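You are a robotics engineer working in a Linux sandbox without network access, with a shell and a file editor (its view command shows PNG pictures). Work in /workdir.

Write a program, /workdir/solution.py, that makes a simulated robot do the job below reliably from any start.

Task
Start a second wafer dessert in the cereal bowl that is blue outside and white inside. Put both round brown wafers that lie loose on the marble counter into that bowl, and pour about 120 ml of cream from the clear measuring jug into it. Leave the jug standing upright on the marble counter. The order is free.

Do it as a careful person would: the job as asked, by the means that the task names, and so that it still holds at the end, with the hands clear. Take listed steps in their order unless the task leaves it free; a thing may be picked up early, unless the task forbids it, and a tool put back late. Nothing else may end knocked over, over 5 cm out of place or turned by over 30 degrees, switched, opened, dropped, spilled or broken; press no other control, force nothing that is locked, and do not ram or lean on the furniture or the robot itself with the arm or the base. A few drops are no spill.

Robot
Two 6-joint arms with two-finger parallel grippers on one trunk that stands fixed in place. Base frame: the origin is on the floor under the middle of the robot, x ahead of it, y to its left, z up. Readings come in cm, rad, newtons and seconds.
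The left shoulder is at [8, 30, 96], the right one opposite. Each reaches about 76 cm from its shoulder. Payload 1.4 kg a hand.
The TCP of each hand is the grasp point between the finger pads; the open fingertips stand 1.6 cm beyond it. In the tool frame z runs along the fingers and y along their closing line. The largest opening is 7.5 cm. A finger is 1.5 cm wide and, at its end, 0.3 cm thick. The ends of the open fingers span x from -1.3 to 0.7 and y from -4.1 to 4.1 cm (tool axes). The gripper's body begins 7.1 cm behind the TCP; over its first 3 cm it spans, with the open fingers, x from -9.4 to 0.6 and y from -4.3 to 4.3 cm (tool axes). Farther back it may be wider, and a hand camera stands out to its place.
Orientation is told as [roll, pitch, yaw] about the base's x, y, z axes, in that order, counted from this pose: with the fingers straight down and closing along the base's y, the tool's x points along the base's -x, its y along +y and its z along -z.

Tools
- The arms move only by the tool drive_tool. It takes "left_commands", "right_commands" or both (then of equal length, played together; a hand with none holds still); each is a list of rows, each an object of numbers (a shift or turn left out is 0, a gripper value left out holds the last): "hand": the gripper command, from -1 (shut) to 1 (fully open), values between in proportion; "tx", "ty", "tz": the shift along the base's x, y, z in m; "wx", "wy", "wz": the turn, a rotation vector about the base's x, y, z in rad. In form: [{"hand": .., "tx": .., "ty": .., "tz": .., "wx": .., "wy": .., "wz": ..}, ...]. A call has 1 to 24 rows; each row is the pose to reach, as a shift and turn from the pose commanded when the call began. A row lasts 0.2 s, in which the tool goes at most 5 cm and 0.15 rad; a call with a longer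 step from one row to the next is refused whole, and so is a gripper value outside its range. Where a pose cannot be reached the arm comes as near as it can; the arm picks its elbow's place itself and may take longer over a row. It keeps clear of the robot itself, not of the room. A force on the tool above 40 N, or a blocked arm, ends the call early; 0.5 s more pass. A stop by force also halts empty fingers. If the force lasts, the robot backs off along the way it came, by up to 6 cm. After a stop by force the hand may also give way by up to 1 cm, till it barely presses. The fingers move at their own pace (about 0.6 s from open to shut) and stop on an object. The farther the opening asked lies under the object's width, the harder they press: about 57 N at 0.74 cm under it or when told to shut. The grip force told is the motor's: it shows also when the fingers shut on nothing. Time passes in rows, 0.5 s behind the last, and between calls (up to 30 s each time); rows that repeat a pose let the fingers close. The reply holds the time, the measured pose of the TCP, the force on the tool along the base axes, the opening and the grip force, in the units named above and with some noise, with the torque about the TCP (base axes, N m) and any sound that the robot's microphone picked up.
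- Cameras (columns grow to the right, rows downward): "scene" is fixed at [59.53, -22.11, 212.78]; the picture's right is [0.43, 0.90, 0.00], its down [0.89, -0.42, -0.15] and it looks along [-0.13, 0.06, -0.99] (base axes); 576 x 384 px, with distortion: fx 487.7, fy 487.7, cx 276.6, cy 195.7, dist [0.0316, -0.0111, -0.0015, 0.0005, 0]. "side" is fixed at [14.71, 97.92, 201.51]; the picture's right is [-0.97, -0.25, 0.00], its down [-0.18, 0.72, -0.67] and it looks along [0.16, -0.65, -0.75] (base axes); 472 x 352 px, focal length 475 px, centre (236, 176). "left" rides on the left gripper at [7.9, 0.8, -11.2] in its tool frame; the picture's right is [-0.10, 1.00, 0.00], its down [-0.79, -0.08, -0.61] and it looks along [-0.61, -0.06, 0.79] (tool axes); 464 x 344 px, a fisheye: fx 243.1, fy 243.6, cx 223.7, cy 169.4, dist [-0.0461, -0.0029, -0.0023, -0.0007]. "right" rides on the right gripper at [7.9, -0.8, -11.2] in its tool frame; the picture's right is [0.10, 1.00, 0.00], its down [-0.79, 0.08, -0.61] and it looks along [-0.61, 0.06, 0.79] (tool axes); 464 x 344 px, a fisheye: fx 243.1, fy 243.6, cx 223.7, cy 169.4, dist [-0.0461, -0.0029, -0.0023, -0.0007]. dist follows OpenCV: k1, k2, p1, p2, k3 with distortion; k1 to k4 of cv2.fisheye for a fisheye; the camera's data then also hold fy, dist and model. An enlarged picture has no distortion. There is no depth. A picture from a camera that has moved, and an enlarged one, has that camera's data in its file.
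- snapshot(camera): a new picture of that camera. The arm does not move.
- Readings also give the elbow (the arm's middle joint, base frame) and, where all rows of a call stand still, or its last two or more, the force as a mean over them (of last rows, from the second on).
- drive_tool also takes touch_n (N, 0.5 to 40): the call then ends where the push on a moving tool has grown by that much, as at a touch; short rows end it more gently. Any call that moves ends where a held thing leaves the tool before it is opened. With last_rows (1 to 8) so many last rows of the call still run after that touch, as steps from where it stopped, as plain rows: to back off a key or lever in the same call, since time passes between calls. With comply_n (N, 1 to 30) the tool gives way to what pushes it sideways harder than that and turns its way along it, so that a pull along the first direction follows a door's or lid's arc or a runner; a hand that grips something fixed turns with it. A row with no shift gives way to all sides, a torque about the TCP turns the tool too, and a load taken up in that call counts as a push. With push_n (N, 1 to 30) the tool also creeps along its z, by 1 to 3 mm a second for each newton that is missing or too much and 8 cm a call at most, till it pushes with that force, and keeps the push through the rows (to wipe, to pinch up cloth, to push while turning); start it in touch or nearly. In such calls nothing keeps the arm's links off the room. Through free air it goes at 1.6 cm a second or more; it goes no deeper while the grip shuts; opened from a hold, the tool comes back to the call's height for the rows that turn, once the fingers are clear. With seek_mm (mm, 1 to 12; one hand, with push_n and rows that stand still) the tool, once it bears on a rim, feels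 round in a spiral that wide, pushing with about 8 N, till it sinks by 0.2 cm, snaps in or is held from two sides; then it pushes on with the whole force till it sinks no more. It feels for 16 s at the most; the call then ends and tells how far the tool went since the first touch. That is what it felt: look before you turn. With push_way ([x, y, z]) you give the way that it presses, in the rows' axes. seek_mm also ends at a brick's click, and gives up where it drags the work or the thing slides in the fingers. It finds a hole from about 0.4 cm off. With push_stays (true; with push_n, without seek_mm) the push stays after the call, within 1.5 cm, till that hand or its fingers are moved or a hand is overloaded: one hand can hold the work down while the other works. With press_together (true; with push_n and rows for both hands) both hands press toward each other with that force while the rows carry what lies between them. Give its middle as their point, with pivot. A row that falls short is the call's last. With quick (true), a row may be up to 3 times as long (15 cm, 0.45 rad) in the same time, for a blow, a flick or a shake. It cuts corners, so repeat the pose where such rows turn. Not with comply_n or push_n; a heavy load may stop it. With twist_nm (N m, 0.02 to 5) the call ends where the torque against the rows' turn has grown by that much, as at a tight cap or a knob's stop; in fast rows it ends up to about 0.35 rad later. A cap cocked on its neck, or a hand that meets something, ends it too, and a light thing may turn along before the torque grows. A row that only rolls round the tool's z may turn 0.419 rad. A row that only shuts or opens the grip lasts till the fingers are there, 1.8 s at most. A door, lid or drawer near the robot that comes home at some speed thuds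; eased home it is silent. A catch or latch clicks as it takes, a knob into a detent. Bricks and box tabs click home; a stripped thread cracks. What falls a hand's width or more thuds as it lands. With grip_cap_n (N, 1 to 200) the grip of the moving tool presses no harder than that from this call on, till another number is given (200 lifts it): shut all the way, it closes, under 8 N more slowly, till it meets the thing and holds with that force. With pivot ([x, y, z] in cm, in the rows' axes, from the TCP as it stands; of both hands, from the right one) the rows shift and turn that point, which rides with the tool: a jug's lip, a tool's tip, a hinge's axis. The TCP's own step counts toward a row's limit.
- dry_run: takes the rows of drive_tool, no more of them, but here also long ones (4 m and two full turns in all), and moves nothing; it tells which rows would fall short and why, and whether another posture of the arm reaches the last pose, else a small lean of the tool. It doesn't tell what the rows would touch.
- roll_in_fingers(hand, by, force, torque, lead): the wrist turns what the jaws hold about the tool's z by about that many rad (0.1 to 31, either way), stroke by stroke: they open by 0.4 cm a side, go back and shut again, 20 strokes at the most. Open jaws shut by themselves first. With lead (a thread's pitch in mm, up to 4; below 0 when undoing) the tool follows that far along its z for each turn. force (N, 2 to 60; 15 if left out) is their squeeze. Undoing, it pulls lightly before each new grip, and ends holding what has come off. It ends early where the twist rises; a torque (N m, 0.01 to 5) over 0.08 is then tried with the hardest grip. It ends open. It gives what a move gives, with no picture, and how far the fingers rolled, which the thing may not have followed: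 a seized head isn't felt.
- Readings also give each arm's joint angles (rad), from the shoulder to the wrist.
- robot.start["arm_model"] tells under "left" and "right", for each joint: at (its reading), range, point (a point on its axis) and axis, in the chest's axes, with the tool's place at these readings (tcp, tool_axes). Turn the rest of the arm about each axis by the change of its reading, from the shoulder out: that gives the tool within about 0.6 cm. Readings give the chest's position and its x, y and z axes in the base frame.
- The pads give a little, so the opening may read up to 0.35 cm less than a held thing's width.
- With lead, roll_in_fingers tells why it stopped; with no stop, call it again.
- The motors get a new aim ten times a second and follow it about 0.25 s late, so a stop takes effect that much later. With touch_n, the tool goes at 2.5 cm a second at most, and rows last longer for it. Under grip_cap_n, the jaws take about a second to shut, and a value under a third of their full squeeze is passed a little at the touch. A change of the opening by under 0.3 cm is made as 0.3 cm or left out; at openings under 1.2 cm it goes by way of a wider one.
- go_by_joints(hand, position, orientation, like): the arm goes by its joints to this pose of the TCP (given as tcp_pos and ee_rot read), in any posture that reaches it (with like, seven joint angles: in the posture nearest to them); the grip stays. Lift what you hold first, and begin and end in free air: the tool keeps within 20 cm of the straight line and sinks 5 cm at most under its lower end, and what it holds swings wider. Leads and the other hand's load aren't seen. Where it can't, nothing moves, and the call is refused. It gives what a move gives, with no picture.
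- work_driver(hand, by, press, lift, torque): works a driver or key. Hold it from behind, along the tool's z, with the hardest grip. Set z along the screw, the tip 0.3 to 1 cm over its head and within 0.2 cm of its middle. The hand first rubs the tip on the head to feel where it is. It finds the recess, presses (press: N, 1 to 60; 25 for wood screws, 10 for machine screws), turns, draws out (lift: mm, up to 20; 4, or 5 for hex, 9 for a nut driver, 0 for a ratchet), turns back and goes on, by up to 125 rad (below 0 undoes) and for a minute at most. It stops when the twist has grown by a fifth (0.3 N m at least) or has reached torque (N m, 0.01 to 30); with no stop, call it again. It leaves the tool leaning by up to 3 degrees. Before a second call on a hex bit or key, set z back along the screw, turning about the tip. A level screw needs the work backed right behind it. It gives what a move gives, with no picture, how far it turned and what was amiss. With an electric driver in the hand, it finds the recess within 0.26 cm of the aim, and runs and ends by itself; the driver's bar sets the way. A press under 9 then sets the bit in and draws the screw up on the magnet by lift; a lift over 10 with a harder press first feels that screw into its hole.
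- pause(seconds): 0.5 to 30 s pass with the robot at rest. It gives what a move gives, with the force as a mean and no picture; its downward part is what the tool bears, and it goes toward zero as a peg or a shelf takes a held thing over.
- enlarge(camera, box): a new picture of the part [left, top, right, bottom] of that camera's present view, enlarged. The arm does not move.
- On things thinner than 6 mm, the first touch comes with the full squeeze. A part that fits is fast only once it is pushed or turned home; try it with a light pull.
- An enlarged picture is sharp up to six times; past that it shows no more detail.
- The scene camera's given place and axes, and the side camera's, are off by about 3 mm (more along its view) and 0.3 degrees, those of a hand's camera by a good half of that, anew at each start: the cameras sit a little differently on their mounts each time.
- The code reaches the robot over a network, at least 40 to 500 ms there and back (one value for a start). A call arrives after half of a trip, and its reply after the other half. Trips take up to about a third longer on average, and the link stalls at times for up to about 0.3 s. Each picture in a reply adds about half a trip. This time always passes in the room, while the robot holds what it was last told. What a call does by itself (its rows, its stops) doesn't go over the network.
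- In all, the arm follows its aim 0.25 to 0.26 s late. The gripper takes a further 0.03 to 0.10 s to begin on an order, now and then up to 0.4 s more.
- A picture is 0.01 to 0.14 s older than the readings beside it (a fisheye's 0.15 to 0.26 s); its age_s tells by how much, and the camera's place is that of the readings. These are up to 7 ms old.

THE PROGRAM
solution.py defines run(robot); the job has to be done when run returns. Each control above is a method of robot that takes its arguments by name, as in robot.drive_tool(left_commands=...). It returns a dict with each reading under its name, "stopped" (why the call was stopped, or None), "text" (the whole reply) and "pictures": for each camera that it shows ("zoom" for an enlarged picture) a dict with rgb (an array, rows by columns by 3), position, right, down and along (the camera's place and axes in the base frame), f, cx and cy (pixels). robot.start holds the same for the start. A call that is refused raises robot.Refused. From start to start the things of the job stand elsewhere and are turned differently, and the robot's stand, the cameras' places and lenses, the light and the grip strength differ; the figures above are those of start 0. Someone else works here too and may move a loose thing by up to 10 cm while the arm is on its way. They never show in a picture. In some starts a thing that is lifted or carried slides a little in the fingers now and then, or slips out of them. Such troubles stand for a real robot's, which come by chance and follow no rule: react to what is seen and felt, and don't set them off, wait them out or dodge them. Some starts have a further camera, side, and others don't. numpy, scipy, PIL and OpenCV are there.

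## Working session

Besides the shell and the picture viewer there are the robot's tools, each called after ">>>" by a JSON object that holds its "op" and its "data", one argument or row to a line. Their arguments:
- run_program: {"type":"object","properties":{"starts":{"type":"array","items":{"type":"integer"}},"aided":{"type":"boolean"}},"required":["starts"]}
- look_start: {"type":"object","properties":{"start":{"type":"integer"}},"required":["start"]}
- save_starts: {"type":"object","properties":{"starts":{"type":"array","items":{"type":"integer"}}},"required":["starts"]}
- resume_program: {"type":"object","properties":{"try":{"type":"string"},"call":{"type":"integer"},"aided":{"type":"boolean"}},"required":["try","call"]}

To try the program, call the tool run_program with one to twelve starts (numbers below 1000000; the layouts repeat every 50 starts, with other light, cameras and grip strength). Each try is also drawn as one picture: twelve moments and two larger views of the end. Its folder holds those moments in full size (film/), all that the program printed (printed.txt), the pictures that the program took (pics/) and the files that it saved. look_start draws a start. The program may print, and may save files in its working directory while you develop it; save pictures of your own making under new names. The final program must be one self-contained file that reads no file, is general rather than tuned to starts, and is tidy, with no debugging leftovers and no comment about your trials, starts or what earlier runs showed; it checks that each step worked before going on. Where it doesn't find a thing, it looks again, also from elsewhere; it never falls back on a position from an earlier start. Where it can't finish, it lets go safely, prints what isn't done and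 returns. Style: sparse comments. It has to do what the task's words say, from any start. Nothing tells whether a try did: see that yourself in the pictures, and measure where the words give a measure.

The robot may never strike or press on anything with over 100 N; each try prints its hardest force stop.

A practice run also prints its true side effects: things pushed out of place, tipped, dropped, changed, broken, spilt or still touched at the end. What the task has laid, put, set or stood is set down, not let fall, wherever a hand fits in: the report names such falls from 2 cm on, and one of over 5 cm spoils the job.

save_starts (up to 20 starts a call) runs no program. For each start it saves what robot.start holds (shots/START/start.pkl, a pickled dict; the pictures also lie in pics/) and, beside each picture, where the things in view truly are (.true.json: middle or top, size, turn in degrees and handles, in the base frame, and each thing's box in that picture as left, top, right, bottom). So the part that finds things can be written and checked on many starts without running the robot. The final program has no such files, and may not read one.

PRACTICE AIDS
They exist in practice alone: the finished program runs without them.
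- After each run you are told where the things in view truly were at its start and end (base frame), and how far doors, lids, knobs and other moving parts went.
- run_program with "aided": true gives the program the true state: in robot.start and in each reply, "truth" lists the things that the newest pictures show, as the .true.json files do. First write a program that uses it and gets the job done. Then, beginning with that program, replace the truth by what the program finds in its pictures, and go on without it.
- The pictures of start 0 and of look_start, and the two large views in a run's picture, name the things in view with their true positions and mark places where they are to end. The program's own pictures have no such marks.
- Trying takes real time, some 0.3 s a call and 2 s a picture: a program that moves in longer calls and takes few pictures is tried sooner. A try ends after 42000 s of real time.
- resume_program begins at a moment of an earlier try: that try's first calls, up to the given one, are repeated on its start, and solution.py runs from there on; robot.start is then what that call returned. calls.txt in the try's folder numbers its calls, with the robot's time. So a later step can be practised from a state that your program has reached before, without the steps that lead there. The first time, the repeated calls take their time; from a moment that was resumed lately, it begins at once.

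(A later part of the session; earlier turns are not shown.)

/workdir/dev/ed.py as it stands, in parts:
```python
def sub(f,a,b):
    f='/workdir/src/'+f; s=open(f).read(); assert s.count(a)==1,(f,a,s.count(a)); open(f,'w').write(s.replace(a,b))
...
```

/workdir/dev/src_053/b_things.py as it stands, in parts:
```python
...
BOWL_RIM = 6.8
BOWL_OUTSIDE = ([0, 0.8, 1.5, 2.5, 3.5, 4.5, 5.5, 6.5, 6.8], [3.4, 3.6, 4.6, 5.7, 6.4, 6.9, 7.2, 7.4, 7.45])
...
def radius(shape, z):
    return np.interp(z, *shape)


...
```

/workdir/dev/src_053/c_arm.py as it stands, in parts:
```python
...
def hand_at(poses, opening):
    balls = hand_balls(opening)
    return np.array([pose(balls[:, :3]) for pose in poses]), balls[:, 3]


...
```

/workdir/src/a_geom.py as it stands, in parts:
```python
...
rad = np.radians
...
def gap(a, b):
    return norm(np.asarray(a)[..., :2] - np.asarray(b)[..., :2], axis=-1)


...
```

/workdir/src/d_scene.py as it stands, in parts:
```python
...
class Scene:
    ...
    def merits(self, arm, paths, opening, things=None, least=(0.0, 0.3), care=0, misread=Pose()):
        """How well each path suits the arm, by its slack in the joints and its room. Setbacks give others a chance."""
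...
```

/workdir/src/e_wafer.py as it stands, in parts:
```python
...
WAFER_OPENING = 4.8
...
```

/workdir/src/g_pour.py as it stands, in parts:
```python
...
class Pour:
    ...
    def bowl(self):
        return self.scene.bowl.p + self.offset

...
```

```bash
cd /workdir; cat src/d_scene.py src/e_wafer.py
```

```text
def apart(points, others):
    return cKDTree(others).query(points)[0].min()


class Scene:
    """Where the things stand, and the hands' ways among them."""

    def __init__(self, rig):
        self.rig, self.arms = rig, list(rig.arms.values())
        self.bowl = self.jug = None
        self.wafers, self.brown, self.cream = [], np.zeros((0, 3)), np.nan
        self.front, self.setbacks, self.chance = np.inf, 0, np.random.default_rng(0)
        self.misread = {arm: Pose() for arm in self.arms}

    def things(self):
        bodies = ((self.bowl, BOWL_BODY), (self.jug, JUG_BODY))
        return np.vstack([np.zeros((0, 3))] + [pose(body) for pose, body in bodies if pose])

    def merits(self, arm, paths, opening, things=None, least=(0.0, 0.3), care=0, misread=Pose()):
        """How well each path suits the arm, by its slack in the joints and its room. Setbacks give others a chance."""
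        poses = [pose for path in paths for pose in path]
        slack = arm.chain.solve([misread * pose for pose in poses])[1].reshape(len(paths), -1).min(1)
        room = clearance(poses, opening, self.things() if things is None else things).reshape(len(paths), -1).min(1)
        merits = 6 * np.minimum(slack, 0.28) + 1.5 * np.minimum(room, 2.0)
        merits -= 40 * (1 - slack) * (slack < 0) + (5 + 12 * (0.3 - room)) * (room < 0.3)
        merits -= care * (2.5 * np.maximum(0.27 - slack, 0) + np.maximum(1.4 - room, 0))
        merits += 0.4 * np.clip(self.setbacks - 1, 0, 3) * self.chance.random(len(paths))
        return np.where((slack > least[0]) & (room > least[1]), merits, -np.inf)

    def park(self, arm):
        goal = Pose([26, 42 * arm.sign, 110], aim(0.3 * arm.sign, rad(30)))
        if arm.pose.off(goal)[0] > 5:
            arm.travel(goal, self.things())

    def cameras(self):
        """The scene camera, then others, each brought to where it overlooks the counter."""
        yield from (name for name in ("scene", "side") if name in self.rig.seen)
        for arm in self.arms:
            arm.travel(Pose([36, 18 * arm.sign, 112], aim(0, rad(32))), self.things(), 7.5)
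            yield arm.side
            self.park(arm)

    def locate(self, camera, view, candidates, measure):
        for place in candidates(view):
            close = self.rig.close_look(camera, place + 8 * UP, 11)
            pose, share = measure(close, place)
            note("locate", camera, measure.__name__, pose.p, np.degrees(pose.yaw), share)
            if share > (0.72 if from_hand(close) else 0.5):
                return pose, close
        return None, None

    def find_bowl(self, camera="scene", view=None):
        bowl, close = self.locate(camera, view or self.rig.look(camera), bowl_candidates, fit_bowl)
        if bowl:
            self.bowl = bowl
            self.brown, (level, sure, _) = brown_in_bowl(close, self.bowl), bowl_level(close, self.bowl)
            self.cream = calm_cream(level) if sure > 0.2 and camera == "scene" else np.nan
            note("calm", level, sure)
        return bool(bowl)

    @property
    def wafers_in_bowl(self):
        return len(self.brown) * 0.2 ** 2 / (np.pi * WAFER[1][0] ** 2)

    def bowl_at_its_place(self):
        """The scene camera's view and the bowl in it, or None where the bowl is gone or hidden."""
        view = self.rig.close_look("scene", self.bowl.p + 4 * UP, 8.5)
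        bowl, share = fit_bowl(view, self.bowl.p)
        note("place", bowl.p, share)
        if share > 0.3 and gap(bowl.p, self.bowl.p) < 1.5:
            return view, bowl

    def loose_wafers(self, seen):
        """Those of the seen ones that lie outside the bowl, and those that the bowl has come to hide."""
        seen = [place for place in seen if gap(place, self.bowl.p) > 6.5]
        hidden = [place for place in self.wafers if gap(place, self.bowl.p) < 11]
        return seen + [place for place in hidden if all(gap(place, other) > 3 for other in seen)]

    def survey(self, wafers_due):
        """Finds the bowl, the jug and, if any are due, loose wafers."""
        for arm in self.arms:
            self.park(arm)
        has_bowl, jug, seen = False, None, []
        for camera in self.cameras():
            view = self.rig.look(camera)
            has_bowl = has_bowl or self.find_bowl(camera, view)
            jug = jug or self.locate(camera, view, jug_candidates, fit_jug)[0]
            self.jug = jug or self.jug
            seen = seen or wafer_candidates(view)
            if has_bowl and jug:
                self.wafers = seen = self.loose_wafers(seen)
                if seen or not wafers_due or self.wafers_in_bowl > 1.6:
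                    break
        for arm in self.arms:
            self.park(arm)
        note("survey", self.wafers, self.wafers_in_bowl)
        if not (has_bowl and jug):
            raise Trouble("the upright jug isn't found" if has_bowl else "the bowl isn't found")
        self.front = min(self.front, jug.p[0], *(place[0] for place in self.wafers))

    def sight(self, arm, outline, expected, spread, search):
        """A thing's pose among the arm's own readings, each edge's share that shows, and the hand camera's view."""
        eye = (arm.pose * self.rig.mounts[arm.side]).p
        points = np.vstack([edge.points for edge in outline(expected.inverse()(eye))])
        view = self.rig.close_look(arm.side, expected(points), search + 0.5)
        pose, shares = fit(view, outline, expected, spread, search)
        note("sight", outline.__name__, pose.p, pose.p - expected.p, np.degrees(turn_of(pose.R @ expected.R.T)), np.array(shares))
        return pose, shares, view


FINGERTIP = np.array([0.6, 0, 1.6])
WAFER_OPENING = 4.8
RELEASE_OPENING = 3.8
WAFER_GRIP = 5
HOVER = BOWL_RIM + 3


def pinch(point, azimuth, pitch):
    """The hand with the low corners of its fingertips at the two sides of a wafer on point."""
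    R, beyond = aim(azimuth, pitch), np.interp(pitch, rad([36, 51]), [0.02, 0.45])
    return Pose(point - R @ FINGERTIP + beyond * heading(azimuth), R)


def above(hand, height):
    back = backed(hand, 0.7 * height)
    return back.moved((height + hand.p[2] - back.p[2]) * UP)


def over_rim(hand):
    back = backed(hand, 4.0)
    return back.moved((BOWL_RIM + 3.8 - back.p[2]) * UP)


def plan_pick(scene, arm, place, best_pitch=rad(33)):
    """The merit, azimuth and pitch of the arm's best pinch at place."""
    options = [(azimuth, pitch) for azimuth in rad(np.arange(-90, 91, 10)) for pitch in rad(np.r_[25:46:5, 48, 51])]
    paths = [[above(pinch(place, *option), height) for height in (0, 3, 6, HOVER)] for option in options]
    merits = scene.merits(arm, paths, WAFER_OPENING, least=(-0.4, -1.5)) - [4 * abs(pitch - best_pitch) for _, pitch in options]
    return merits.max(), *options[merits.argmax()]


def plan_release(scene, arm, held_pitch, azimuths=rad(np.arange(-90, 91, 15))):
    """The merit and the pose, in the bowl's frame, of the best way to lay the wafer on a free spot."""
    hands, costs = [], []
    for azimuth in azimuths:
        for ahead, aside in ((-3.0, 0), (-1.6, 0), (0, 0), (1.2, 0), (1.0, -1.5), (1.0, 1.5), (2.4, 0)):
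            spot = about_z(azimuth) @ [ahead, aside, BOWL_INSIDE[0][0]]
            taken = np.sum(gap(scene.brown, spot) < 1.4) > 10
            for pitch in rad(np.arange(20, 71, 5)):
                for drop in (0.4, 0.9, 1.4, 2.0, 3.0, 3.8):
                    drop = max(drop, 1.4 * taken, 1.4 * abs(np.sin(pitch - held_pitch)) + 0.2) + 0.7 * (ahead < -2)
                    hands.append(pinch(spot + min(drop, 3.8) * UP, azimuth, pitch))
                    costs.append(1.5 * drop + 2 * (drop > 1.5) + 2 * (drop > 2.5) + 1.5 * taken + 0.5 * (ahead == 0))
    paths = [[scene.bowl * hand, scene.bowl * over_rim(hand)] for hand in hands]
    merits = scene.merits(arm, paths, RELEASE_OPENING, care=12, misread=scene.misread[arm]) - costs
    return merits.max(), hands[merits.argmax()] if merits.max() > -np.inf else None


def plan_relay(scene, arm, held_pitch, own_merit):
    """Where the arm can set the wafer down for the other one, if that reaches into the bowl much better."""
    other, plans = next(each for each in scene.arms if each is not arm), [(-np.inf, None)]
    if own_merit < 0 and plan_release(scene, other, rad(35))[0] > own_merit + 8:
        for place in (np.array([scene.front + x, y, COUNTER]) for x in (1, 5) for y in range(-12, 13, 4)):
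            if gap(scene.things(), place).min() > 4 and all(gap(wafer, place) > 6 for wafer in scene.wafers):
                merit, azimuth, pitch = plan_pick(scene, arm, place, held_pitch)
                plans.append((merit + plan_pick(scene, other, place)[0], pinch(place, azimuth, pitch)))
    return max(plans, key=lambda plan: plan[0])[1]


class WaferMove:
    """Lays one wafer into the bowl, or within reach of the hand that can do so."""

    def __init__(self, scene, place):
        self.scene, self.place, self.wafer, plans = scene, place, Pose(place), []
        for arm in scene.arms:
            merit, azimuth, pitch = plan_pick(scene, arm, place)
            if merit > -np.inf:
                release = plan_release(scene, arm, pitch)
                plans.append((merit + max(release[0], -30), arm, azimuth, pitch, release))
        note("plan", [(p[0], p[1].side, *np.degrees(p[2:4])) for p in plans])
        if not plans:
            raise Trouble("no hand reaches the wafer")
        _, self.arm, self.azimuth, self.pitch, (merit, self.release) = max(plans, key=lambda plan: plan[0])
        self.hand = pinch(self.arm.pinch_trim * heading(self.azimuth), self.azimuth, self.pitch)
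        self.relay = plan_relay(scene, self.arm, self.pitch, merit)
        if not (self.release or self.relay):
            raise Trouble("no hand can take the wafer to the bowl")

    def held(self):
        return 1.9 < self.arm.width < 3.3

    def forget_place(self):
        self.scene.wafers = [place for place in self.scene.wafers if place is not self.place]

    def sight(self, spread, search):
        self.wafer, shares, _ = self.scene.sight(self.arm, wafer_outline, self.wafer, spread, search)
        if np.mean(shares) < 0.4:
            self.forget_place()
            raise Trouble("the wafer isn't where it was seen")

    def touch_down(self):
        """Sets the fingertips on the counter again and again, till they stand at the wafer's middle."""
        arm = self.arm
        arm.settle((self.wafer * self.hand).moved(0.8 * UP - 0.15 * heading(self.azimuth)), 0.2)
        hover = arm.aimed
        for tolerance in (0.12, 0.14, 0.17, 0.2, 0.3):
            stops = [arm.aimed] + [hover.moved(height * UP) for height in (1.0, -2.6, -1.9)]
            if not arm.command([pose for a, b in zip(stops, stops[1:]) for pose in line(a, b, 0.6)]):
                break
            self.sight([2, 2, 2, 0.02, 0.02, 1e-3], 0.8)
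            ahead, aside, up = ((self.wafer * self.hand).p - arm.pose.p) @ about_z(self.azimuth)
            # A wafer that seems to lie over the fingertips has been judged too near.
            ahead += 0.5 * up
            note("miss", ahead, aside, up, arm.lead)
            if abs(ahead) < tolerance and abs(aside) < 0.55:
                return
            hover = hover.moved(about_z(self.azimuth) @ [ahead, aside, 0])
        raise Trouble("the fingertips don't get to the wafer's middle")

    def pick(self):
        scene, arm, hand = self.scene, self.arm, self.hand
        arm.travel(self.wafer * above(hand, HOVER), scene.things(), WAFER_OPENING)
        for height, near, search in ((HOVER, 1.0, 3.5), (5, 0.8, 1.5), (2, 0.25, 1.0)):
            arm.settle(self.wafer * above(hand, height), near)
            self.sight(FROM_HAND, search)
            if height == HOVER and not (scene.setbacks or scene.bowl_at_its_place()):
                raise Trouble("the bowl doesn't show at its place")
        before = self.wafer
        self.touch_down()
        arm.grip(0, grip_cap_n=WAFER_GRIP)
        note("shut", arm.width, arm.read("finger_force"))
        if not self.held() or arm.width < 2.4 - 0.1 * scene.setbacks:
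            self.trim_pinch(before)
            raise Trouble("the wafer isn't pinched at its middle")
        from_bowl = unit(self.place - scene.bowl.p) * max(0, 10 - gap(self.place, scene.bowl.p))
        lifted = arm.pose.moved(2.5 * UP)
        arm.glide(lifted, lifted.moved(from_bowl), (self.wafer * above(hand, 3)).moved(2 * UP + from_bowl), step=0.8)
        if not self.held():
            raise Trouble("the wafer has slipped out")
        self.forget_place()

    def trim_pinch(self, before):
        """A wafer that escapes ahead was pinched short of its middle, and the other way round."""
        arm, self.wafer = self.arm, before
        arm.grip(WAFER_OPENING)
        arm.glide(arm.pose.moved(3 * UP), before * above(self.hand, 2), step=1.0)
        arm.settle(before * above(self.hand, 2), 0.25)
        self.sight(FROM_HAND, 2.5)
        arm.pinch_trim += np.clip(0.2 * (self.wafer.p - before.p) @ heading(self.azimuth), -0.2, 0.2)
        note("trim", (self.wafer.p - before.p) @ about_z(self.azimuth), arm.pinch_trim)

    def reach_bowl(self):
        """Brings the wafer over the rim. Gives the bowl as the hand sees it."""
        scene, arm = self.scene, self.arm
        for _ in range(3):
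            lookout = scene.bowl * over_rim(self.release)
            arm.travel(lookout, scene.things())
            arm.swing_to(lookout.p[2], 1.2)
            bowl, shares, _ = scene.sight(arm, bowl_from_aside, scene.bowl, FROM_HAND, 3.5)
            if np.mean(shares) > 0.68 and min(shares) > 0.4 and gap(bowl.p, scene.bowl.p) < 4:
                return bowl
            arm.travel(self.wafer * above(self.hand, HOVER), scene.things())
            scene.find_bowl()
            self.release = plan_release(scene, arm, self.pitch)[1]
            if not self.release:
                break
        raise Trouble("the bowl isn't where the hand can reach into it")

    def lay(self):
        scene, arm, bowl = self.scene, self.arm, self.reach_bowl()
        scene.misread[arm] = bowl * scene.bowl.inverse()
        release = plan_release(scene, arm, self.pitch, [bearing(self.release.R[:, 2])])[1]
        if not release:
            raise Trouble("the bowl is too far for this hand")
        goal = bowl * release
        top = arm.swung(goal, BOWL_RIM + 4.2 - release.p[2])
        for near in (0.5, 0.7, 1.2):
            arm.glide(top, step=0.8, swing=0.04)
            note("top", arm.pose.p - top.p, arm.joints[2])
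            arm.swing_to(top.p[2], 0.8)
            if gap(arm.pose.p, top.p) < near:
                break
        else:
            raise Trouble("the wafer doesn't get over its place")
        try:
            arm.swing_to(goal.p[2], 0.35)
            note("low", arm.pose.p - goal.p, np.degrees(turn_of(arm.pose.R @ goal.R.T)), arm.width, release(FINGERTIP), np.degrees(np.arccos(-release.R[2, 2])))
            if not self.held():
                raise Trouble("the wafer has slipped out")
            arm.grip(RELEASE_OPENING)
        finally:
            arm.swing_to(top.p[2], 0.8)
            note("out", arm.pose.p - top.p)

    def set_down(self, hand):
        arm = self.arm
        if self.held():
            arm.travel(above(hand, HOVER), self.scene.things())
            for height, near in ((4, 0.8), (1.5, 0.5), (0, 0.4)):
                arm.settle(above(hand, height), near, step=0.7)
        arm.grip(WAFER_OPENING)
        arm.glide(above(arm.pose, 5))

    def put_back(self):
        for _ in range(3):
            try:
                return self.set_down(self.wafer * self.hand)
            except Trouble as trouble:
                print(f"While the wafer is put back, {trouble}.")

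    def run(self):
        """Tells whether the wafer has got into the bowl."""
        try:
            self.pick()
            if self.relay:
                self.set_down(self.relay)
            else:
                self.lay()
        except Trouble:
            self.put_back()
            raise
        return not self.relay
```

```bash
cd /workdir; cat src/f_jug.py src/h_job.py; cat dev/p16.py; cat dev/ed.py dev/x21.py
```

```text
RIM_OPENING = 4.5
RIM_GRIP = 25
BAR_OPENING = 3.6
CARRY_HEIGHT = 3.0
HEADROOM = 1.6
JUG_FARTHEST = 62.0
JUG_LOWER = JUG_BODY[(JUG_BODY[:, 2] < 11) & (JUG_BODY[:, 0] < 6)]


def by_handle(pitch):
    """The hand in the jug's frame, with the handle's bar between its fingertips."""
    y, z = (np.interp(pitch, rad([62, 70, 77]), part) for part in ([-0.8, -0.4, -0.1], [7.3, 7.4, 8.0]))
    return Pose([JUG_BAR, y, z], aim(np.pi / 2, pitch))


def before_handle(hand):
    """Far enough back and up for the hand's camera to look down on the cream."""
    back = backed(hand, 7.0)
    return back.moved((11.0 - back(HAND_CAMERA)[2]) * UP)


def by_rim(a, way, pitch):
    """The hand in the jug's frame, with the wall between its fingertips."""
    return Pose(ring(5.8, JUG_RIM - 0.4, a), aim(a + way * np.pi / 2, pitch))


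def over_jug(hand):
    return backed(hand, 5).moved(4 * UP)


def pouring(bowl, azimuth, tilt):
    """The jug's pose at this tilt, low and clear of the counter and of the bowl."""
    short = np.interp(tilt, rad([0, 32]), [9.5, 2.8])
    past_rim = BOWL_RIM + 0.4 + (7.45 - short + 0.85 / np.cos(tilt)) / np.tan(tilt + 0.066)
    past_counter = CARRY_HEIGHT + JUG_RIM * np.cos(tilt) - 2.1 * np.sin(tilt)
    R = tipped(azimuth, tilt)
    height = max(past_rim, past_counter, BOWL_RIM + 2.8) + np.interp(tilt, rad([0, 40]), [0, HEADROOM])
    return Pose(bowl - short * heading(azimuth) + height * UP - R @ JUG_LIP, R)


def round_bowl(bowl, a, b):
    """Upright poses from a to b that keep their distance from the bowl."""
    swing, by = wrap(bearing(b.p - bowl) - bearing(a.p - bowl)), wrap(b.yaw - a.yaw)
    poses = []
    for share in np.linspace(0, 1, 2 + int(max(norm(b.p - a.p) / 1.5, abs(by) / 0.06))):
        p = bowl + heading(bearing(a.p - bowl) + swing * share) * (gap(a.p, bowl) * (1 - share) + gap(b.p, bowl) * share)
        poses.append(Pose([*p[:2], a.p[2] + (b.p[2] - a.p[2]) * share], about_z(a.yaw + by * share)))
    return poses


def plan_pour(scene):
    """The arm, grasp and spout azimuth for the pour, and how the jug has to stand for that grasp."""
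    bowl, plans = scene.bowl(BOWL_BODY), []
    room = min(2, apart(scene.jug(JUG_BODY), bowl) - 0.1)
    azimuths = rad(np.arange(30, 116, 5))
    nearer = min(0, max(JUG_FARTHEST, scene.front + 5) - scene.jug.p[0])
    stands = [scene.jug.moved([nearer * bool(shift or by), shift, 0], rad(by) * UP)
              for shift in (0, 4, 8, -4) for by in range(-180, 180, 10)]
    stands = [jug for jug in stands if np.sin(jug.yaw) < 0.3 and apart(jug(JUG_BODY), bowl) > room]
    effort = np.array([1.5 * (shift + by > 0.01) + 0.15 * shift + 0.4 * by for shift, by in map(scene.jug.off, stands)])
    for arm in scene.arms:
        # The farther out the jug is held, the more the arm sags.
        reach = np.array([gap(pouring(scene.bowl.p, azimuth, rad(55))([0, 0, 4]), arm.chain.points[1]) for azimuth in azimuths])
        strain = 0.2 * np.maximum(reach - 52, 0) + 0.5 * np.abs(azimuths - rad(85))
        for pitch in rad([62, 70, 77]):
            hand = by_handle(pitch)
            paths = [[pouring(scene.bowl.p, azimuth, rad(tilt)) * hand for tilt in (0, 25, 45, 60, 78)] for azimuth in azimuths]
            pours = scene.merits(arm, paths, 1.0, bowl) - strain
            paths = [[jug * hand, jug * backed(hand, 4), jug * before_handle(hand), (jug * hand).moved(4 * UP)] for jug in stands]
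            picks = scene.merits(arm, paths, BAR_OPENING, bowl) - effort
            plans.append((pours.max() + picks.max() - pitch, arm, hand, azimuths[pours.argmax()], stands[picks.argmax()]))
    note("pour plans", [(p[0], p[1].side, np.degrees(p[3]), np.degrees(p[4].yaw), p[4].p[1] - scene.jug.p[1]) for p in plans])
    merit, *plan = max(plans, key=lambda plan: plan[0])
    if merit == -np.inf:
        raise Trouble("no hand can pour from the jug into the bowl")
    return plan


def plan_swivel(scene, goal):
    """The arm, its pinch on the jug's rim, and the jug's poses while it is turned toward goal."""
    bowl, short, plans = scene.bowl(BOWL_BODY), wrap(goal.yaw - scene.jug.yaw), []
    room = min(1.5, apart(scene.jug(JUG_BODY), bowl) - 0.1)
    hands = [by_rim(rad(side * a), way, rad(pitch)) for a in range(30, 151, 15) for side in (1, -1)
             for way in (1, -1) for pitch in range(15, 61, 9)]
    cramped = np.array([[abs(hand.p[0]) > 4.5] for hand in hands])
    for by in (short, short - np.copysign(2 * np.pi, short)):
        shares = np.linspace(0, 1, 2 + int(abs(by) / rad(15)))
        early = np.minimum(shares * max(1, abs(by) / rad(45)), 1)
        jugs = [scene.jug.moved((goal.p - scene.jug.p) * [first, share, 0], UP * by * share) for first, share in zip(early, shares)]
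        if min(apart(jug(JUG_BODY), bowl) for jug in jugs) < room:
            continue
        paths = [[jug * hand, jug * over_jug(hand)] for hand in hands for jug in jugs]
        # Other things stand on the counter's far side, so the hand keeps to the near one.
        depth = hand_at([path[0] for path in paths], RIM_OPENING)[0][..., 0].max(1) - scene.jug.p[0]
        for arm in scene.arms:
            merits = scene.merits(arm, paths, RIM_OPENING, bowl) - np.where(depth > 10, np.inf, 0.1 * np.maximum(depth - 4, 0))
            merits = np.minimum.accumulate(merits.reshape(len(hands), -1), axis=1) - cramped
            merits = (merits + 5 * shares - abs(by) + 1.5 * (shares == 1))[:, 1:]
            i, j = np.unravel_index(merits.argmax(), merits.shape)
            plans.append((merits[i, j], arm, hands[i], jugs[:j + 2]))
    note("strokes", [(p[0], p[1].side, p[2].p, np.degrees(np.arccos(-p[2].R[2, 2])), np.degrees(p[3][-1].yaw)) for p in plans])
    if all(plan[0] == -np.inf for plan in plans):
        raise Trouble("the jug can't be turned")
    return max(plans, key=lambda plan: plan[0])[1:]


def swivel(scene, goal):
    """Turns the jug on the counter by its rim, so that its handle can be taken."""
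    arm, hand, jugs = plan_swivel(scene, goal)
    jug = scene.jug
    arm.travel(jug * over_jug(hand), scene.things(), RIM_OPENING)
    for hover, near, search in ((over_jug(hand), 0.8, 3.0), (hand.moved(3.2 * UP), 0.4, 1.2)):
        arm.settle(jug * hover, near)
        jug, shares, _ = scene.sight(arm, jug_top, jug, FROM_HAND, search)
        if np.mean(shares) < 0.45:
            raise Trouble("the jug isn't where it was seen")
    try:
        for height in (2.4, 1.0, 0):
            arm.settle(jug * hand.moved(height * UP), 0.35, tries=2)
        slack = arm.lead
        arm.grip(0, grip_cap_n=RIM_GRIP)
        note("rim", arm.width, arm.read("finger_force"))
        held = scene.jug.inverse() * arm.pose
        way = [pose for a, b in zip(jugs, jugs[1:]) for pose in line(a * held, b * held, 0.7, 0.07)]
        for i in range(0, len(way), 6):
            if not 0.1 < arm.width < 1.5:
                raise Trouble("the jug's rim isn't held")
            reached = arm.follow(way[i:i + 6])
            note("stroke", arm.pose.p - way[i:i + 6][-1].p, np.degrees(turn_of(arm.pose.R @ way[i:i + 6][-1].R.T)), arm.width, arm.lead)
            scene.jug = arm.pose * held.inverse()
            if not reached:
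                break
        arm.command(line(arm.aimed, arm.pose.plus(slack), 0.5, 0.04))
    finally:
        arm.grip(RIM_OPENING)
        arm.glide(arm.pose.moved(3.5 * UP), over_jug(arm.pose), step=1.2)


class Job:
    def __init__(self, robot):
        self.scene = Scene(Rig(robot))
        self.portion = Portion(self.scene)
        self.laid, self.jug_stands = 0, False

    def raise_hands(self):
        for arm in self.scene.arms:
            clear = arm.pose.moved([-3, 0, 0])
            arm.glide(clear, clear.moved(max(0, COUNTER + 10 - clear.p[2]) * UP), step=3.0)
        return True

    def survey(self, wafers_due):
        self.jug_stands = False
        self.scene.survey(wafers_due)
        self.jug_stands = True
        note("state", self.laid, self.portion.poured, [self.portion.metered, self.portion.lost, self.scene.cream])

    def lay_wafers(self):
        scene = self.scene
        self.survey(wafers_due=self.laid < 2)
        if not scene.wafers or self.laid >= 2 and scene.wafers_in_bowl > 1.6:
            self.laid = max(self.laid, round(scene.wafers_in_bowl))
            return True
        self.laid += WaferMove(scene, scene.wafers[scene.setbacks % len(scene.wafers)]).run()
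        return False

    def pour_cream(self):
        scene = self.scene
        self.survey(wafers_due=False)
        if not self.portion.due:
            return True
        arm, hand, azimuth, stand = plan_pour(scene)
        self.jug_stands = False
        if max(stand.off(scene.jug)) > 0.01:
            swivel(scene, stand)
        else:
            Pour(scene, self.portion, arm, hand, azimuth).run()
        return False

    def see_through(self, part, most):
        """Repeats a part of the job till it finds nothing left to do, or keeps failing in the same way."""
        failures = []
        for _ in range(most):
            self.scene.setbacks = len(failures)
            try:
                if part():
                    return
                failures = []
            except Trouble as trouble:
                print(f"A step failed: {trouble}.")
                failures.append(str(trouble))
                if failures.count(str(trouble)) == 5:
                    return

    def work(self):
        for part, most in ((self.raise_hands, 2), (self.lay_wafers, 14), (self.pour_cream, 14)):
            self.see_through(part, most)
        if self.laid < 2:
            print(f"Not done: only {self.laid} of the two wafers got into the bowl.")
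        if abs(self.portion.poured - PORTION) > 20:
            print(f"Not done: the bowl holds about {self.portion.poured:.0f} ml of cream.")
        if not self.jug_stands:
            print("Not confirmed: that the jug stands upright on the counter.")


def run(robot):
    Job(robot).work()
from p3 import *
for s,b in ((14,(56.5,3.2)),(2,(44,8)),(0,(55,10))):
  j=Scene(Rig(R0(s))); j.bowl,j.jug,ws=layout(s); j.bowl=Pose([*b,90]); print(s,b)
  for r in (5.2,6.2,7.5,9):
    o=f' r{r}: '
    for a in (60,90,130,180,230,260):
        w=j.bowl.p+r*heading(rad(a)); pl=[(*plan_pick(j,arm,w),arm) for arm in j.arms]; m,az,p,arm=max(pl,key=lambda x:x[0])
        rm=clearance([above(pinch(w,az,p),h) for h in (0,3,6)],4.8,j.things()).min()
        o+=f'{a}:{arm.side[0]} m{m:.0f} az{np.degrees(az):.0f} p{np.degrees(p):.0f} rm{rm:.1f} | '
    print(o)
def sub(f,a,b):
    f='/workdir/src/'+f; s=open(f).read(); assert s.count(a)==1,(f,a,s.count(a)); open(f,'w').write(s.replace(a,b))
def between(f,a,b,new):
    f='/workdir/src/'+f; s=open(f).read(); assert s.count(a)==1,(f,a,s.count(a)); i=s.index(a); j=s.index(b,i) if b else len(s); open(f,'w').write(s[:i]+new+s[j:])

def run(robot):
    job = Job(robot)
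    job.see_through(job.raise_hands, 2); job.see_through(job.lay_wafers, 14)
    _print("laid", job.laid)
```

```bash
cd /workdir; cat src/g_pour.py
```

```text
PORTION = 120
SHORTFALL = 13
LOAD_SAG = np.array([0, -0.06, 0])
ONSET = rad(3.2)


class Portion:
    """What has gone into the bowl, by three measures."""

    def __init__(self, scene):
        self.scene, self.full, self.metered, self.lost = scene, None, 0.0, 0.0

    def begin(self, volume):
        self.full, self.metered, self.lost = self.full or volume, self.poured, np.nan
        return self.metered

    def jug_holds(self, volume):
        self.lost = (self.full or volume) - volume

    @property
    def poured(self):
        shown = self.scene.cream if abs(self.scene.cream - self.metered) < 50 else np.nan
        if np.isnan(shown) and not np.isnan(self.lost):
            return self.lost
        return np.nanmedian([self.metered, self.lost, shown])

    @property
    def due(self):
        return self.poured < PORTION - SHORTFALL


class Meter:
    """Follows the amount while it runs: by the bowl's level where the jug's level or its tilt bear that out."""

    def __init__(self, amount):
        self.amount, self.rate = amount, 0.0
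        self.history, self.offsets, self.calm_offset = [], np.full(2, amount), None

    def in_bowl(self, level, ragged, expected):
        """Stirred cream has a ragged edge that lies farther in than the smooth one of calm cream."""
        stirred, calm = stirred_cream(level), calm_cream(level)
        if level > 1.3 and (abs(stirred - expected) - abs(calm - expected)) / 12 > 3 * np.log(ragged / 0.0105 + 1e-3):
            if self.calm_offset is None:
                self.calm_offset = np.clip(0.8 * (expected - calm), -12, 12)
            return calm + self.calm_offset
        return stirred

    def update(self, clock, edge, by_jug, by_tilt):
        own = np.array([by_jug, by_tilt])
        guesses = np.r_[own + self.offsets, self.amount + self.rate * (clock - self.history[-1][0] if self.history else 0)]
        amount = np.nanmedian(guesses)
        seen = self.in_bowl(*edge, amount) if edge else np.nan
        if seen > 0 and np.nanmin(np.abs(seen - guesses)) < 25:
            amount = seen
            self.offsets += 0.5 * np.nan_to_num(seen - guesses[:2])
        self.history.append((clock, amount))
        if len(self.history) > 3:
            times, amounts = np.transpose(self.history[-4:])
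            rate, self.amount = np.polyfit(times - clock, amounts, 1)
            self.rate = np.clip(rate, 0, 15)
        note("P", "B", seen, "J T F", guesses, "->", amount, "=", self.amount, "rate", self.rate)


class Pour:
    """Takes the jug by its handle, pours from it and stands it back.

    The soft wrist leans more than it reads. That sag, about the jug's heading, is taken from the cream's surface.
    """

    def __init__(self, scene, portion, arm, hand, azimuth):
        self.scene, self.rig, self.portion = scene, scene.rig, portion
        self.arm, self.hand, self.azimuth = arm, hand, azimuth
        self.grip, self.sag, self.slope = hand.inverse(), np.zeros(3), 0.0
        self.bowl_shows, self.stops = True, 0
        self.stand = self.offset = self.slack = self.volume = None

    @staticmethod
    def frame(jug):
        return about_z(bearing(jug.R[:, 1]) - np.pi / 2)

    @property
    def jug(self):
        tool = self.arm.pose
        return tool.moved(rotation=self.frame(tool * self.grip) @ self.sag) * self.grip

    @property
    def bowl(self):
        return self.scene.bowl.p + self.offset

    def tool(self, jug):
        return (jug * self.grip.inverse()).moved(rotation=-self.frame(jug) @ self.sag)

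    def level(self, up, gain=1.0):
        """Corrects the sag by the true upward way in the jug's frame."""
        self.sag = self.sag + gain * np.cross(self.jug.R @ up, UP) @ self.frame(self.jug)

    def held(self):
        return 0.6 < self.arm.width < 1.5

    def check_hold(self, goal):
        if not self.held():
            raise Trouble("the jug has slipped out")
        if np.any(self.arm.pose.off(goal) > (4.5, 0.2)):
            raise Trouble("the jug doesn't follow its way")

    def go(self, jugs, swing=0.04):
        for i in range(0, len(jugs), 4):
            stops = [self.tool(jug) for jug in jugs[i:i + 4]]
            try:
                self.arm.glide(*stops, step=1.0, swing=swing)
            except Sagged:
                self.stops += 1
                if self.stops > 5 or not self.held():
                    raise
                continue
            note("go", self.arm.pose.p - stops[-1].p, np.degrees(turn_of(self.arm.pose.R @ stops[-1].R.T)), self.arm.width, self.arm.lead[:3], lag(self.arm))
            self.check_hold(stops[-1])

    def sight(self, expected, search):
        jug, shares, view = self.scene.sight(self.arm, jug_from_aside, expected, [2, 2, 2, 0.07, 0.07, 0.06], search)
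        if np.mean(shares[:3]) < 0.4:
            raise Trouble("the jug isn't where it was seen")
        return jug, view

    def measure(self, expected, search):
        """Finds the standing jug from before its handle and reads what it holds."""
        jug, view = self.sight(expected, search)
        self.volume, sure = standing_volume(view, jug)
        note("U", self.volume, sure, "POURED", (self.portion.full or self.volume) - self.volume)
        if sure < 0.08:
            raise Trouble("the cream in the jug doesn't show")
        self.portion.jug_holds(self.volume)
        return jug

    def take(self, jug):
        arm, hand = self.arm, self.hand
        arm.settle(jug * backed(hand, 4.2), 0.3)
        jug, _ = self.sight(jug, 1.0)
        for back in (3.0, 1.5, 0):
            arm.settle(jug * backed(hand, back), 0.35, tries=2, step=0.7)
            note("approach", back, jug.inverse()(arm.pose.p) - backed(hand, back).p)
        self.grip = arm.pose.inverse() * self.sight(jug, 1.0)[0]
        self.level(UP)
        self.stand, self.slack = self.jug, (arm.lead, self.sag)
        self.offset = self.stand.p - self.scene.jug.p
        arm.grip(0, grip_cap_n=200)
        note("bar", arm.width, arm.read("finger_force"), "offset", self.offset, "sag", np.degrees(self.sag))
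        if not self.held() or not self.check_grip() or norm(self.grip.inverse().p - hand.p) > 1.5:
            raise Trouble("the jug's handle isn't held well")

    def check_grip(self):
        """Measures how the jug sits in the fingers. Gives the view, or None if the jug doesn't show well."""
        jug = self.arm.pose * self.grip
        view = self.rig.close_look(self.arm.side, jug(JUG_LOWER), 1)
        for search in (0.8, 2.5):
            found, shares = fit(view, jug_in_hand, jug, [1, 1, 1, 0.06, 0.06, 0.06], search)
            note("grip", (found.inverse() * self.arm.pose).p, np.degrees(turn_of(found.R.T @ jug.R)), np.array(shares))
            if np.mean(shares[:3]) > 0.5:
                self.grip = self.arm.pose.inverse() * found
                return view

    def check_bowl(self):
        before = self.scene.bowl
        self.scene.find_bowl()
        if gap(before.p, self.scene.bowl.p) > 1.5:
            raise Trouble("the bowl has been moved")

    def lift(self):
        self.sag = self.sag + LOAD_SAG
        goal = self.stand.moved(CARRY_HEIGHT * UP)
        for _ in range(8):
            self.go([self.jug.toward(goal, 0.8)])
            if self.jug.p[2] > goal.p[2] - 1.0 or self.stops:
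                return
        raise Trouble("the jug doesn't come off the counter")

    def read_jug(self, volume, span, lean, gain, running=False):
        """What the tilted jug holds, by the hand camera. Running cream slopes toward the lip."""
        view = self.check_grip()
        if not view:
            return np.nan
        expected = turn([0, self.slope, 0]) @ self.jug.R[2]
        up, volume, sure = gauge(view, self.arm.pose * self.grip, expected, volume, span, lean)
        note("J", np.degrees(self.jug.lean), np.degrees(np.arccos(up[2])), np.degrees(up[1]), volume, sure, "slope", np.degrees(self.slope))
        if sure < 0.08:
            return np.nan
        if running:
            self.slope += gain * np.cross(expected, up)[1]
        else:
            self.level(up, gain)
        return volume

    def read_bowl(self):
        """The cream's edge in the bowl, by the scene camera, as long as the arm doesn't hide it."""
        if not self.bowl_shows:
            return None
        found = self.scene.bowl_at_its_place()
        if not found:
            self.bowl_shows = False
            self.check_bowl()
            return None
        level, sure, ragged = bowl_level(*found)
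        note("B", level, "%.2f/%.0f" % (sure, 1000 * ragged))
        return (level, ragged) if sure > 0.09 else None

    def tilt_by(self, step):
        """Small steps use up the headroom, so that the shoulder needn't rise."""
        arm, jug = self.arm, self.jug
        now, then = (pouring(self.bowl, self.azimuth, jug.lean + by) for by in (0, step))
        if step > rad(2) or jug.p[2] < now.p[2] - HEADROOM - 0.6:
            arm.glide(self.tool(then), step=1.0, swing=0.03)
        else:
            way = self.tool(now).way_to(self.tool(then))
            way[:3] = (way[:3] + 0.3 * (now(JUG_LIP) - jug(JUG_LIP))) * [1, 1, 0]
            arm.creep(way)
        note("tilt", np.degrees(step), np.degrees(self.jug.lean), "lip", self.jug(JUG_LIP) - self.bowl, "dz", self.jug.p[2] - then.p[2], "sag", np.degrees(self.sag), "lead", arm.lead[2], lag(arm))
        self.check_hold(self.tool(then))

    def meter(self):
        """Tilts the jug by small steps till the portion is in the bowl."""
        brim = brimming_tilt(self.volume)
        tilts = np.linspace(0, brim - rad(9), 17)
        self.go([pouring(self.bowl, self.azimuth, tilt) for tilt in tilts[1:]])
        if self.arm.lost_lead is not None:
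            self.go([pouring(self.bowl, self.azimuth, tilts[-1])])
        self.read_jug(self.volume - 12, 0.2, 0.1, 1.0)
        before = self.portion.begin(self.volume)
        limit = brimming_tilt(self.volume + before - PORTION) + ONSET + rad(4)
        meter, dry = Meter(before), []
        for _ in range(70):
            wanted = np.interp(PORTION - meter.amount, [15, 60], [3.5, 7.0])
            self.tilt_by(max(0.5 * (brim + rad(1) - self.jug.lean), rad(np.clip(0.085 * (2 * wanted - meter.rate), 0, 0.9))))
            left = self.read_jug(self.volume - 12 + before - meter.amount, 0.6, 0.03, 0.3, meter.amount > before + 12)
            if left > 0 and self.jug.lean < brim + rad(1.5):
                dry.append(left)
            up = tipped(0, self.jug.lean - ONSET)[2]
            meter.update(self.rig.state["clock"], self.read_bowl(), 0.88 * (np.median(dry or [self.volume - 12]) - left),
                         max(0, self.volume - cream_volume(up, JUG_LIP @ up)))
            self.portion.metered = meter.amount
            if meter.amount + 1.6 * meter.rate > PORTION - 1 or self.jug.lean > limit:
                break

    def right_jug(self):
        if self.jug.lean > 0.2:
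            self.go([pouring(self.bowl, self.azimuth, tilt) for tilt in np.arange(0, self.jug.lean - 0.05, 0.07)[::-1]], 0.075)

    def carry_back(self):
        ahead, aside, _ = self.stand.p - self.bowl
        clear = np.sqrt(max(14.0 ** 2 - ahead ** 2, aside ** 2))
        goal = self.stand.moved([0, np.copysign(clear, aside) - aside, CARRY_HEIGHT])
        self.check_grip()
        self.go(round_bowl(self.bowl, self.jug.moved((goal.p - self.jug.p)[2] * UP), goal))

    def lower(self):
        self.check_grip()
        place = Pose([*self.jug.p[:2], self.stand.p[2]], self.frame(self.jug))
        self.go([place.moved(1.5 * UP)])
        lead, self.sag = self.slack
        goal = self.tool(place)
        self.arm.command(line(self.arm.aimed, goal.plus(lead), 0.5, 0.02))
        for _ in range(3):
            note("down", self.arm.pose.p - goal.p, np.degrees(turn_of(self.arm.pose.R @ goal.R.T)))
            if self.arm.pose.p[2] > goal.p[2] + 0.3:
                self.arm.glide(goal, step=0.4, swing=0.02)

    def put_back(self):
        for stage in (self.right_jug, self.carry_back, self.lower):
            for _ in range(3):
                self.stops = 0
                try:
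                    if self.held():
                        stage()
                    break
                except Trouble as trouble:
                    print(f"While the jug is put back, {trouble}.")

    def let_go(self):
        jug = self.arm.pose * self.grip
        self.arm.grip(BAR_OPENING)
        self.arm.glide(backed(self.arm.pose, 4), jug * before_handle(self.hand), step=1.0)
        return jug

    def run(self):
        start = self.scene.jug * before_handle(self.hand)
        self.arm.travel(start, self.scene.things(), BAR_OPENING)
        self.arm.settle(start, 0.9)
        jug, lifted = self.measure(self.scene.jug, 3.0), False
        before = self.volume
        if not self.portion.due:
            return
        try:
            self.take(jug)
            self.check_bowl()
            lifted = True
            self.lift()
            self.check_grip()
            self.go(round_bowl(self.bowl, self.stand.moved(CARRY_HEIGHT * UP), pouring(self.bowl, self.azimuth, 0)))
            self.check_grip()
            self.check_bowl()
            self.meter()
        finally:
            if lifted:
                self.put_back()
            jug = self.let_go()
        self.measure(jug, 2.0)
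        if self.volume > before - 5:
            raise Trouble("no cream has run")
```

```bash
cd /workdir/dev; cat > /tmp/e1.py <<'EOF'
from ed import *
sub('e_wafer.py','''def plan_pick(scene, arm, place, best_pitch=rad(33)):''','''def depth_in_bowl(paths, bowl):
    """How far the open hand on each path gets inside the bowl's outer wall."""
    points = hand_at([pose for path in paths for pose in path], WAFER_OPENING)[0] - bowl.p
    depth = np.minimum(radius(BOWL_OUTSIDE, points[..., 2]) - gap(points, [0, 0]), BOWL_RIM - points[..., 2])
    return np.maximum(depth, 0).reshape(len(paths), -1).max(1)


def plan_pick(scene, arm, place, best_pitch=rad(33)):''')
sub('e_wafer.py','''    merits = scene.merits(arm, paths, WAFER_OPENING, least=(-0.4, -1.5)) - [4 * abs(pitch - best_pitch) for _, pitch in options]
''','''    merits = scene.merits(arm, paths, WAFER_OPENING, least=(-0.4, -1.5)) - 40 * depth_in_bowl(paths, scene.bowl)
    merits -= [4 * abs(pitch - best_pitch) for _, pitch in options]
''')
EOF
PYTHONPATH=. python3 /tmp/e1.py; cd ..; sh dev/build.sh dev/x21.py; cd dev; sed -i 's/for height in (0, 3, 6, HOVER)\] for option/for height in (0, 1.5, 3, 6, HOVER)] for option/' ../src/e_wafer.py; cd ..; sh dev/build.sh dev/x21.py; cd dev; head -20 p3.py; python3 p16.py
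```

```text
1727 solution.py
1727 solution.py
from p1 import *
for f in sorted(glob.glob('/workdir/src/[d-h]_*.py')): exec(compile(open(f).read(),f,'exec'))
def note(*a): pass
class R0:
    def __init__(s,n): s.start=pickle.load(open(f'/workdir/shots/{n}/start.pkl','rb'))
def plan(s,bowl,jug,ws):
    j=Scene(Rig(R0(s))); j.bowl,j.jug=bowl,jug; t0=time.time(); o=f'{s} y{np.degrees(j.jug.yaw):.0f}: '
    try:
        for w in ws:
            m=WaferMove(j,w); h=m.release; sp=h(FINGERTIP); j.brown=np.vstack([j.brown]+[sp+ring(r,0,AROUND[::3]) for r in (.3,.6,.9,1.1,1.3)])
            o+=f'{m.arm.side[0]} az{np.degrees(m.azimuth):.0f} p{np.degrees(m.pitch):.0f}->{np.degrees(np.arccos(-h.R[2,2])):.0f} {sp[0]:.0f},{sp[1]:.0f} h{sp[2]-.75:.1f}; '
        for _ in range(5):
            arm,hand,az,st=plan_pour(j)
            if max(st.off(j.jug))<.01: o+=f'POUR {arm.side[0]} p{np.degrees(np.arccos(-hand.R[2,2])):.0f} b{np.degrees(az):.0f}'; break
            a,h,js=plan_swivel(j,st); o+=f'[{a.side[0]} p{np.degrees(np.arccos(-h.R[2,2])):.0f} {np.degrees(js[-1].yaw):.0f}/{np.degrees(st.yaw):.0f} dy{js[-1].p[1]-j.jug.p[1]:.0f}] '; j.jug=js[-1]
    except Trouble as e: o+='!!! '+str(e)
    print(o,f'{time.time()-t0:.0f}s',flush=True)
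if __name__=='__main__':
  for s in map(int,sys.argv[1:]) if sys.argv[1:] else range(40): plan(s,*layout(s))
14 (56.5, 3.2)
 r5.2: 60:l m-105 az-70 p51 rm-0.8 | 90:l m-38 az-80 p51 rm-1.0 | 130:l m-17 az-50 p51 rm-0.6 | 180:l m-17 az0 p51 rm-0.6 | 230:r m-17 az50 p51 rm-0.6 | 260:r m-17 az80 p51 rm-0.6 | 
 r6.2: 60:l m-70 az-70 p51 rm-0.8 | 90:l m-14 az-80 p51 rm-0.4 | 130:l m-10 az-50 p51 rm-0.2 | 180:l m-10 az0 p51 rm-0.2 | 230:r m-10 az50 p51 rm-0.2 | 260:r m-13 az70 p51 rm-0.4 | 
 r7.5: 60:l m-26 az-70 p51 rm-1.0 | 90:l m-0 az-80 p51 rm0.6 | 130:l m2 az-50 p48 rm0.8 | 180:l m2 az0 p48 rm0.8 | 230:r m2 az50 p48 rm0.8 | 260:r m1 az70 p51 rm0.6 | 
 r9: 60:l m-15 az-50 p40 rm-0.5 | 90:l m2 az-70 p48 rm1.2 | 130:l m4 az-50 p45 rm1.9 | 180:l m4 az0 p45 rm1.9 | 230:r m4 az50 p45 rm1.9 | 260:r m2 az60 p48 rm1.2 | 
2 (44, 8)
 r5.2: 60:l m-63 az-90 p51 rm-0.4 | 90:l m-18 az-90 p51 rm-0.6 | 130:l m-17 az-50 p51 rm-0.6 | 180:l m-17 az0 p51 rm-0.6 | 230:r m-17 az50 p51 rm-0.6 | 260:r m-17 az80 p51 rm-0.6 | 
 r6.2: 60:l m-47 az-80 p51 rm-0.6 | 90:l m-12 az-90 p51 rm-0.2 | 130:l m-10 az-50 p51 rm-0.2 | 180:l m-10 az0 p51 rm-0.2 | 230:r m-10 az50 p51 rm-0.2 | 260:r m-10 az80 p51 rm-0.2 | 
 r7.5: 60:l m-13 az-80 p35 rm-0.4 | 90:l m1 az-80 p51 rm0.6 | 130:l m2 az-50 p48 rm0.8 | 180:l m2 az0 p48 rm0.8 | 230:r m2 az50 p48 rm0.8 | 260:r m2 az80 p48 rm0.8 | 
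 r9: 60:l m0 az-80 p51 rm0.3 | 90:l m2 az-80 p45 rm1.4 | 130:l m4 az-50 p45 rm1.9 | 180:l m4 az0 p45 rm1.9 | 230:r m4 az50 p45 rm1.9 | 260:r m3 az80 p40 rm1.5 | 
0 (55, 10)
 r5.2: 60:l m-105 az-70 p51 rm-0.8 | 90:l m-38 az-80 p51 rm-1.0 | 130:l m-17 az-50 p51 rm-0.6 | 180:l m-17 az0 p51 rm-0.6 | 230:r m-17 az50 p51 rm-0.6 | 260:r m-17 az80 p51 rm-0.6 | 
 r6.2: 60:l m-70 az-70 p51 rm-0.8 | 90:l m-17 az-70 p40 rm-0.6 | 130:l m-10 az-50 p51 rm-0.2 | 180:l m-10 az0 p51 rm-0.2 | 230:r m-10 az50 p51 rm-0.2 | 260:r m-10 az80 p51 rm-0.2 | 
 r7.5: 60:l m-23 az-70 p48 rm-0.8 | 90:l m-6 az-70 p51 rm0.2 | 130:l m2 az-50 p48 rm0.8 | 180:l m2 az0 p48 rm0.8 | 230:r m2 az50 p48 rm0.8 | 260:r m1 az80 p48 rm0.8 | 
 r9: 60:l m-13 az-70 p51 rm-0.2 | 90:l m2 az-70 p48 rm1.2 | 130:l m4 az-50 p45 rm1.9 | 180:l m4 az0 p45 rm1.9 | 230:r m4 az50 p45 rm1.9 | 260:r m2 az60 p40 rm0.4 | 
```

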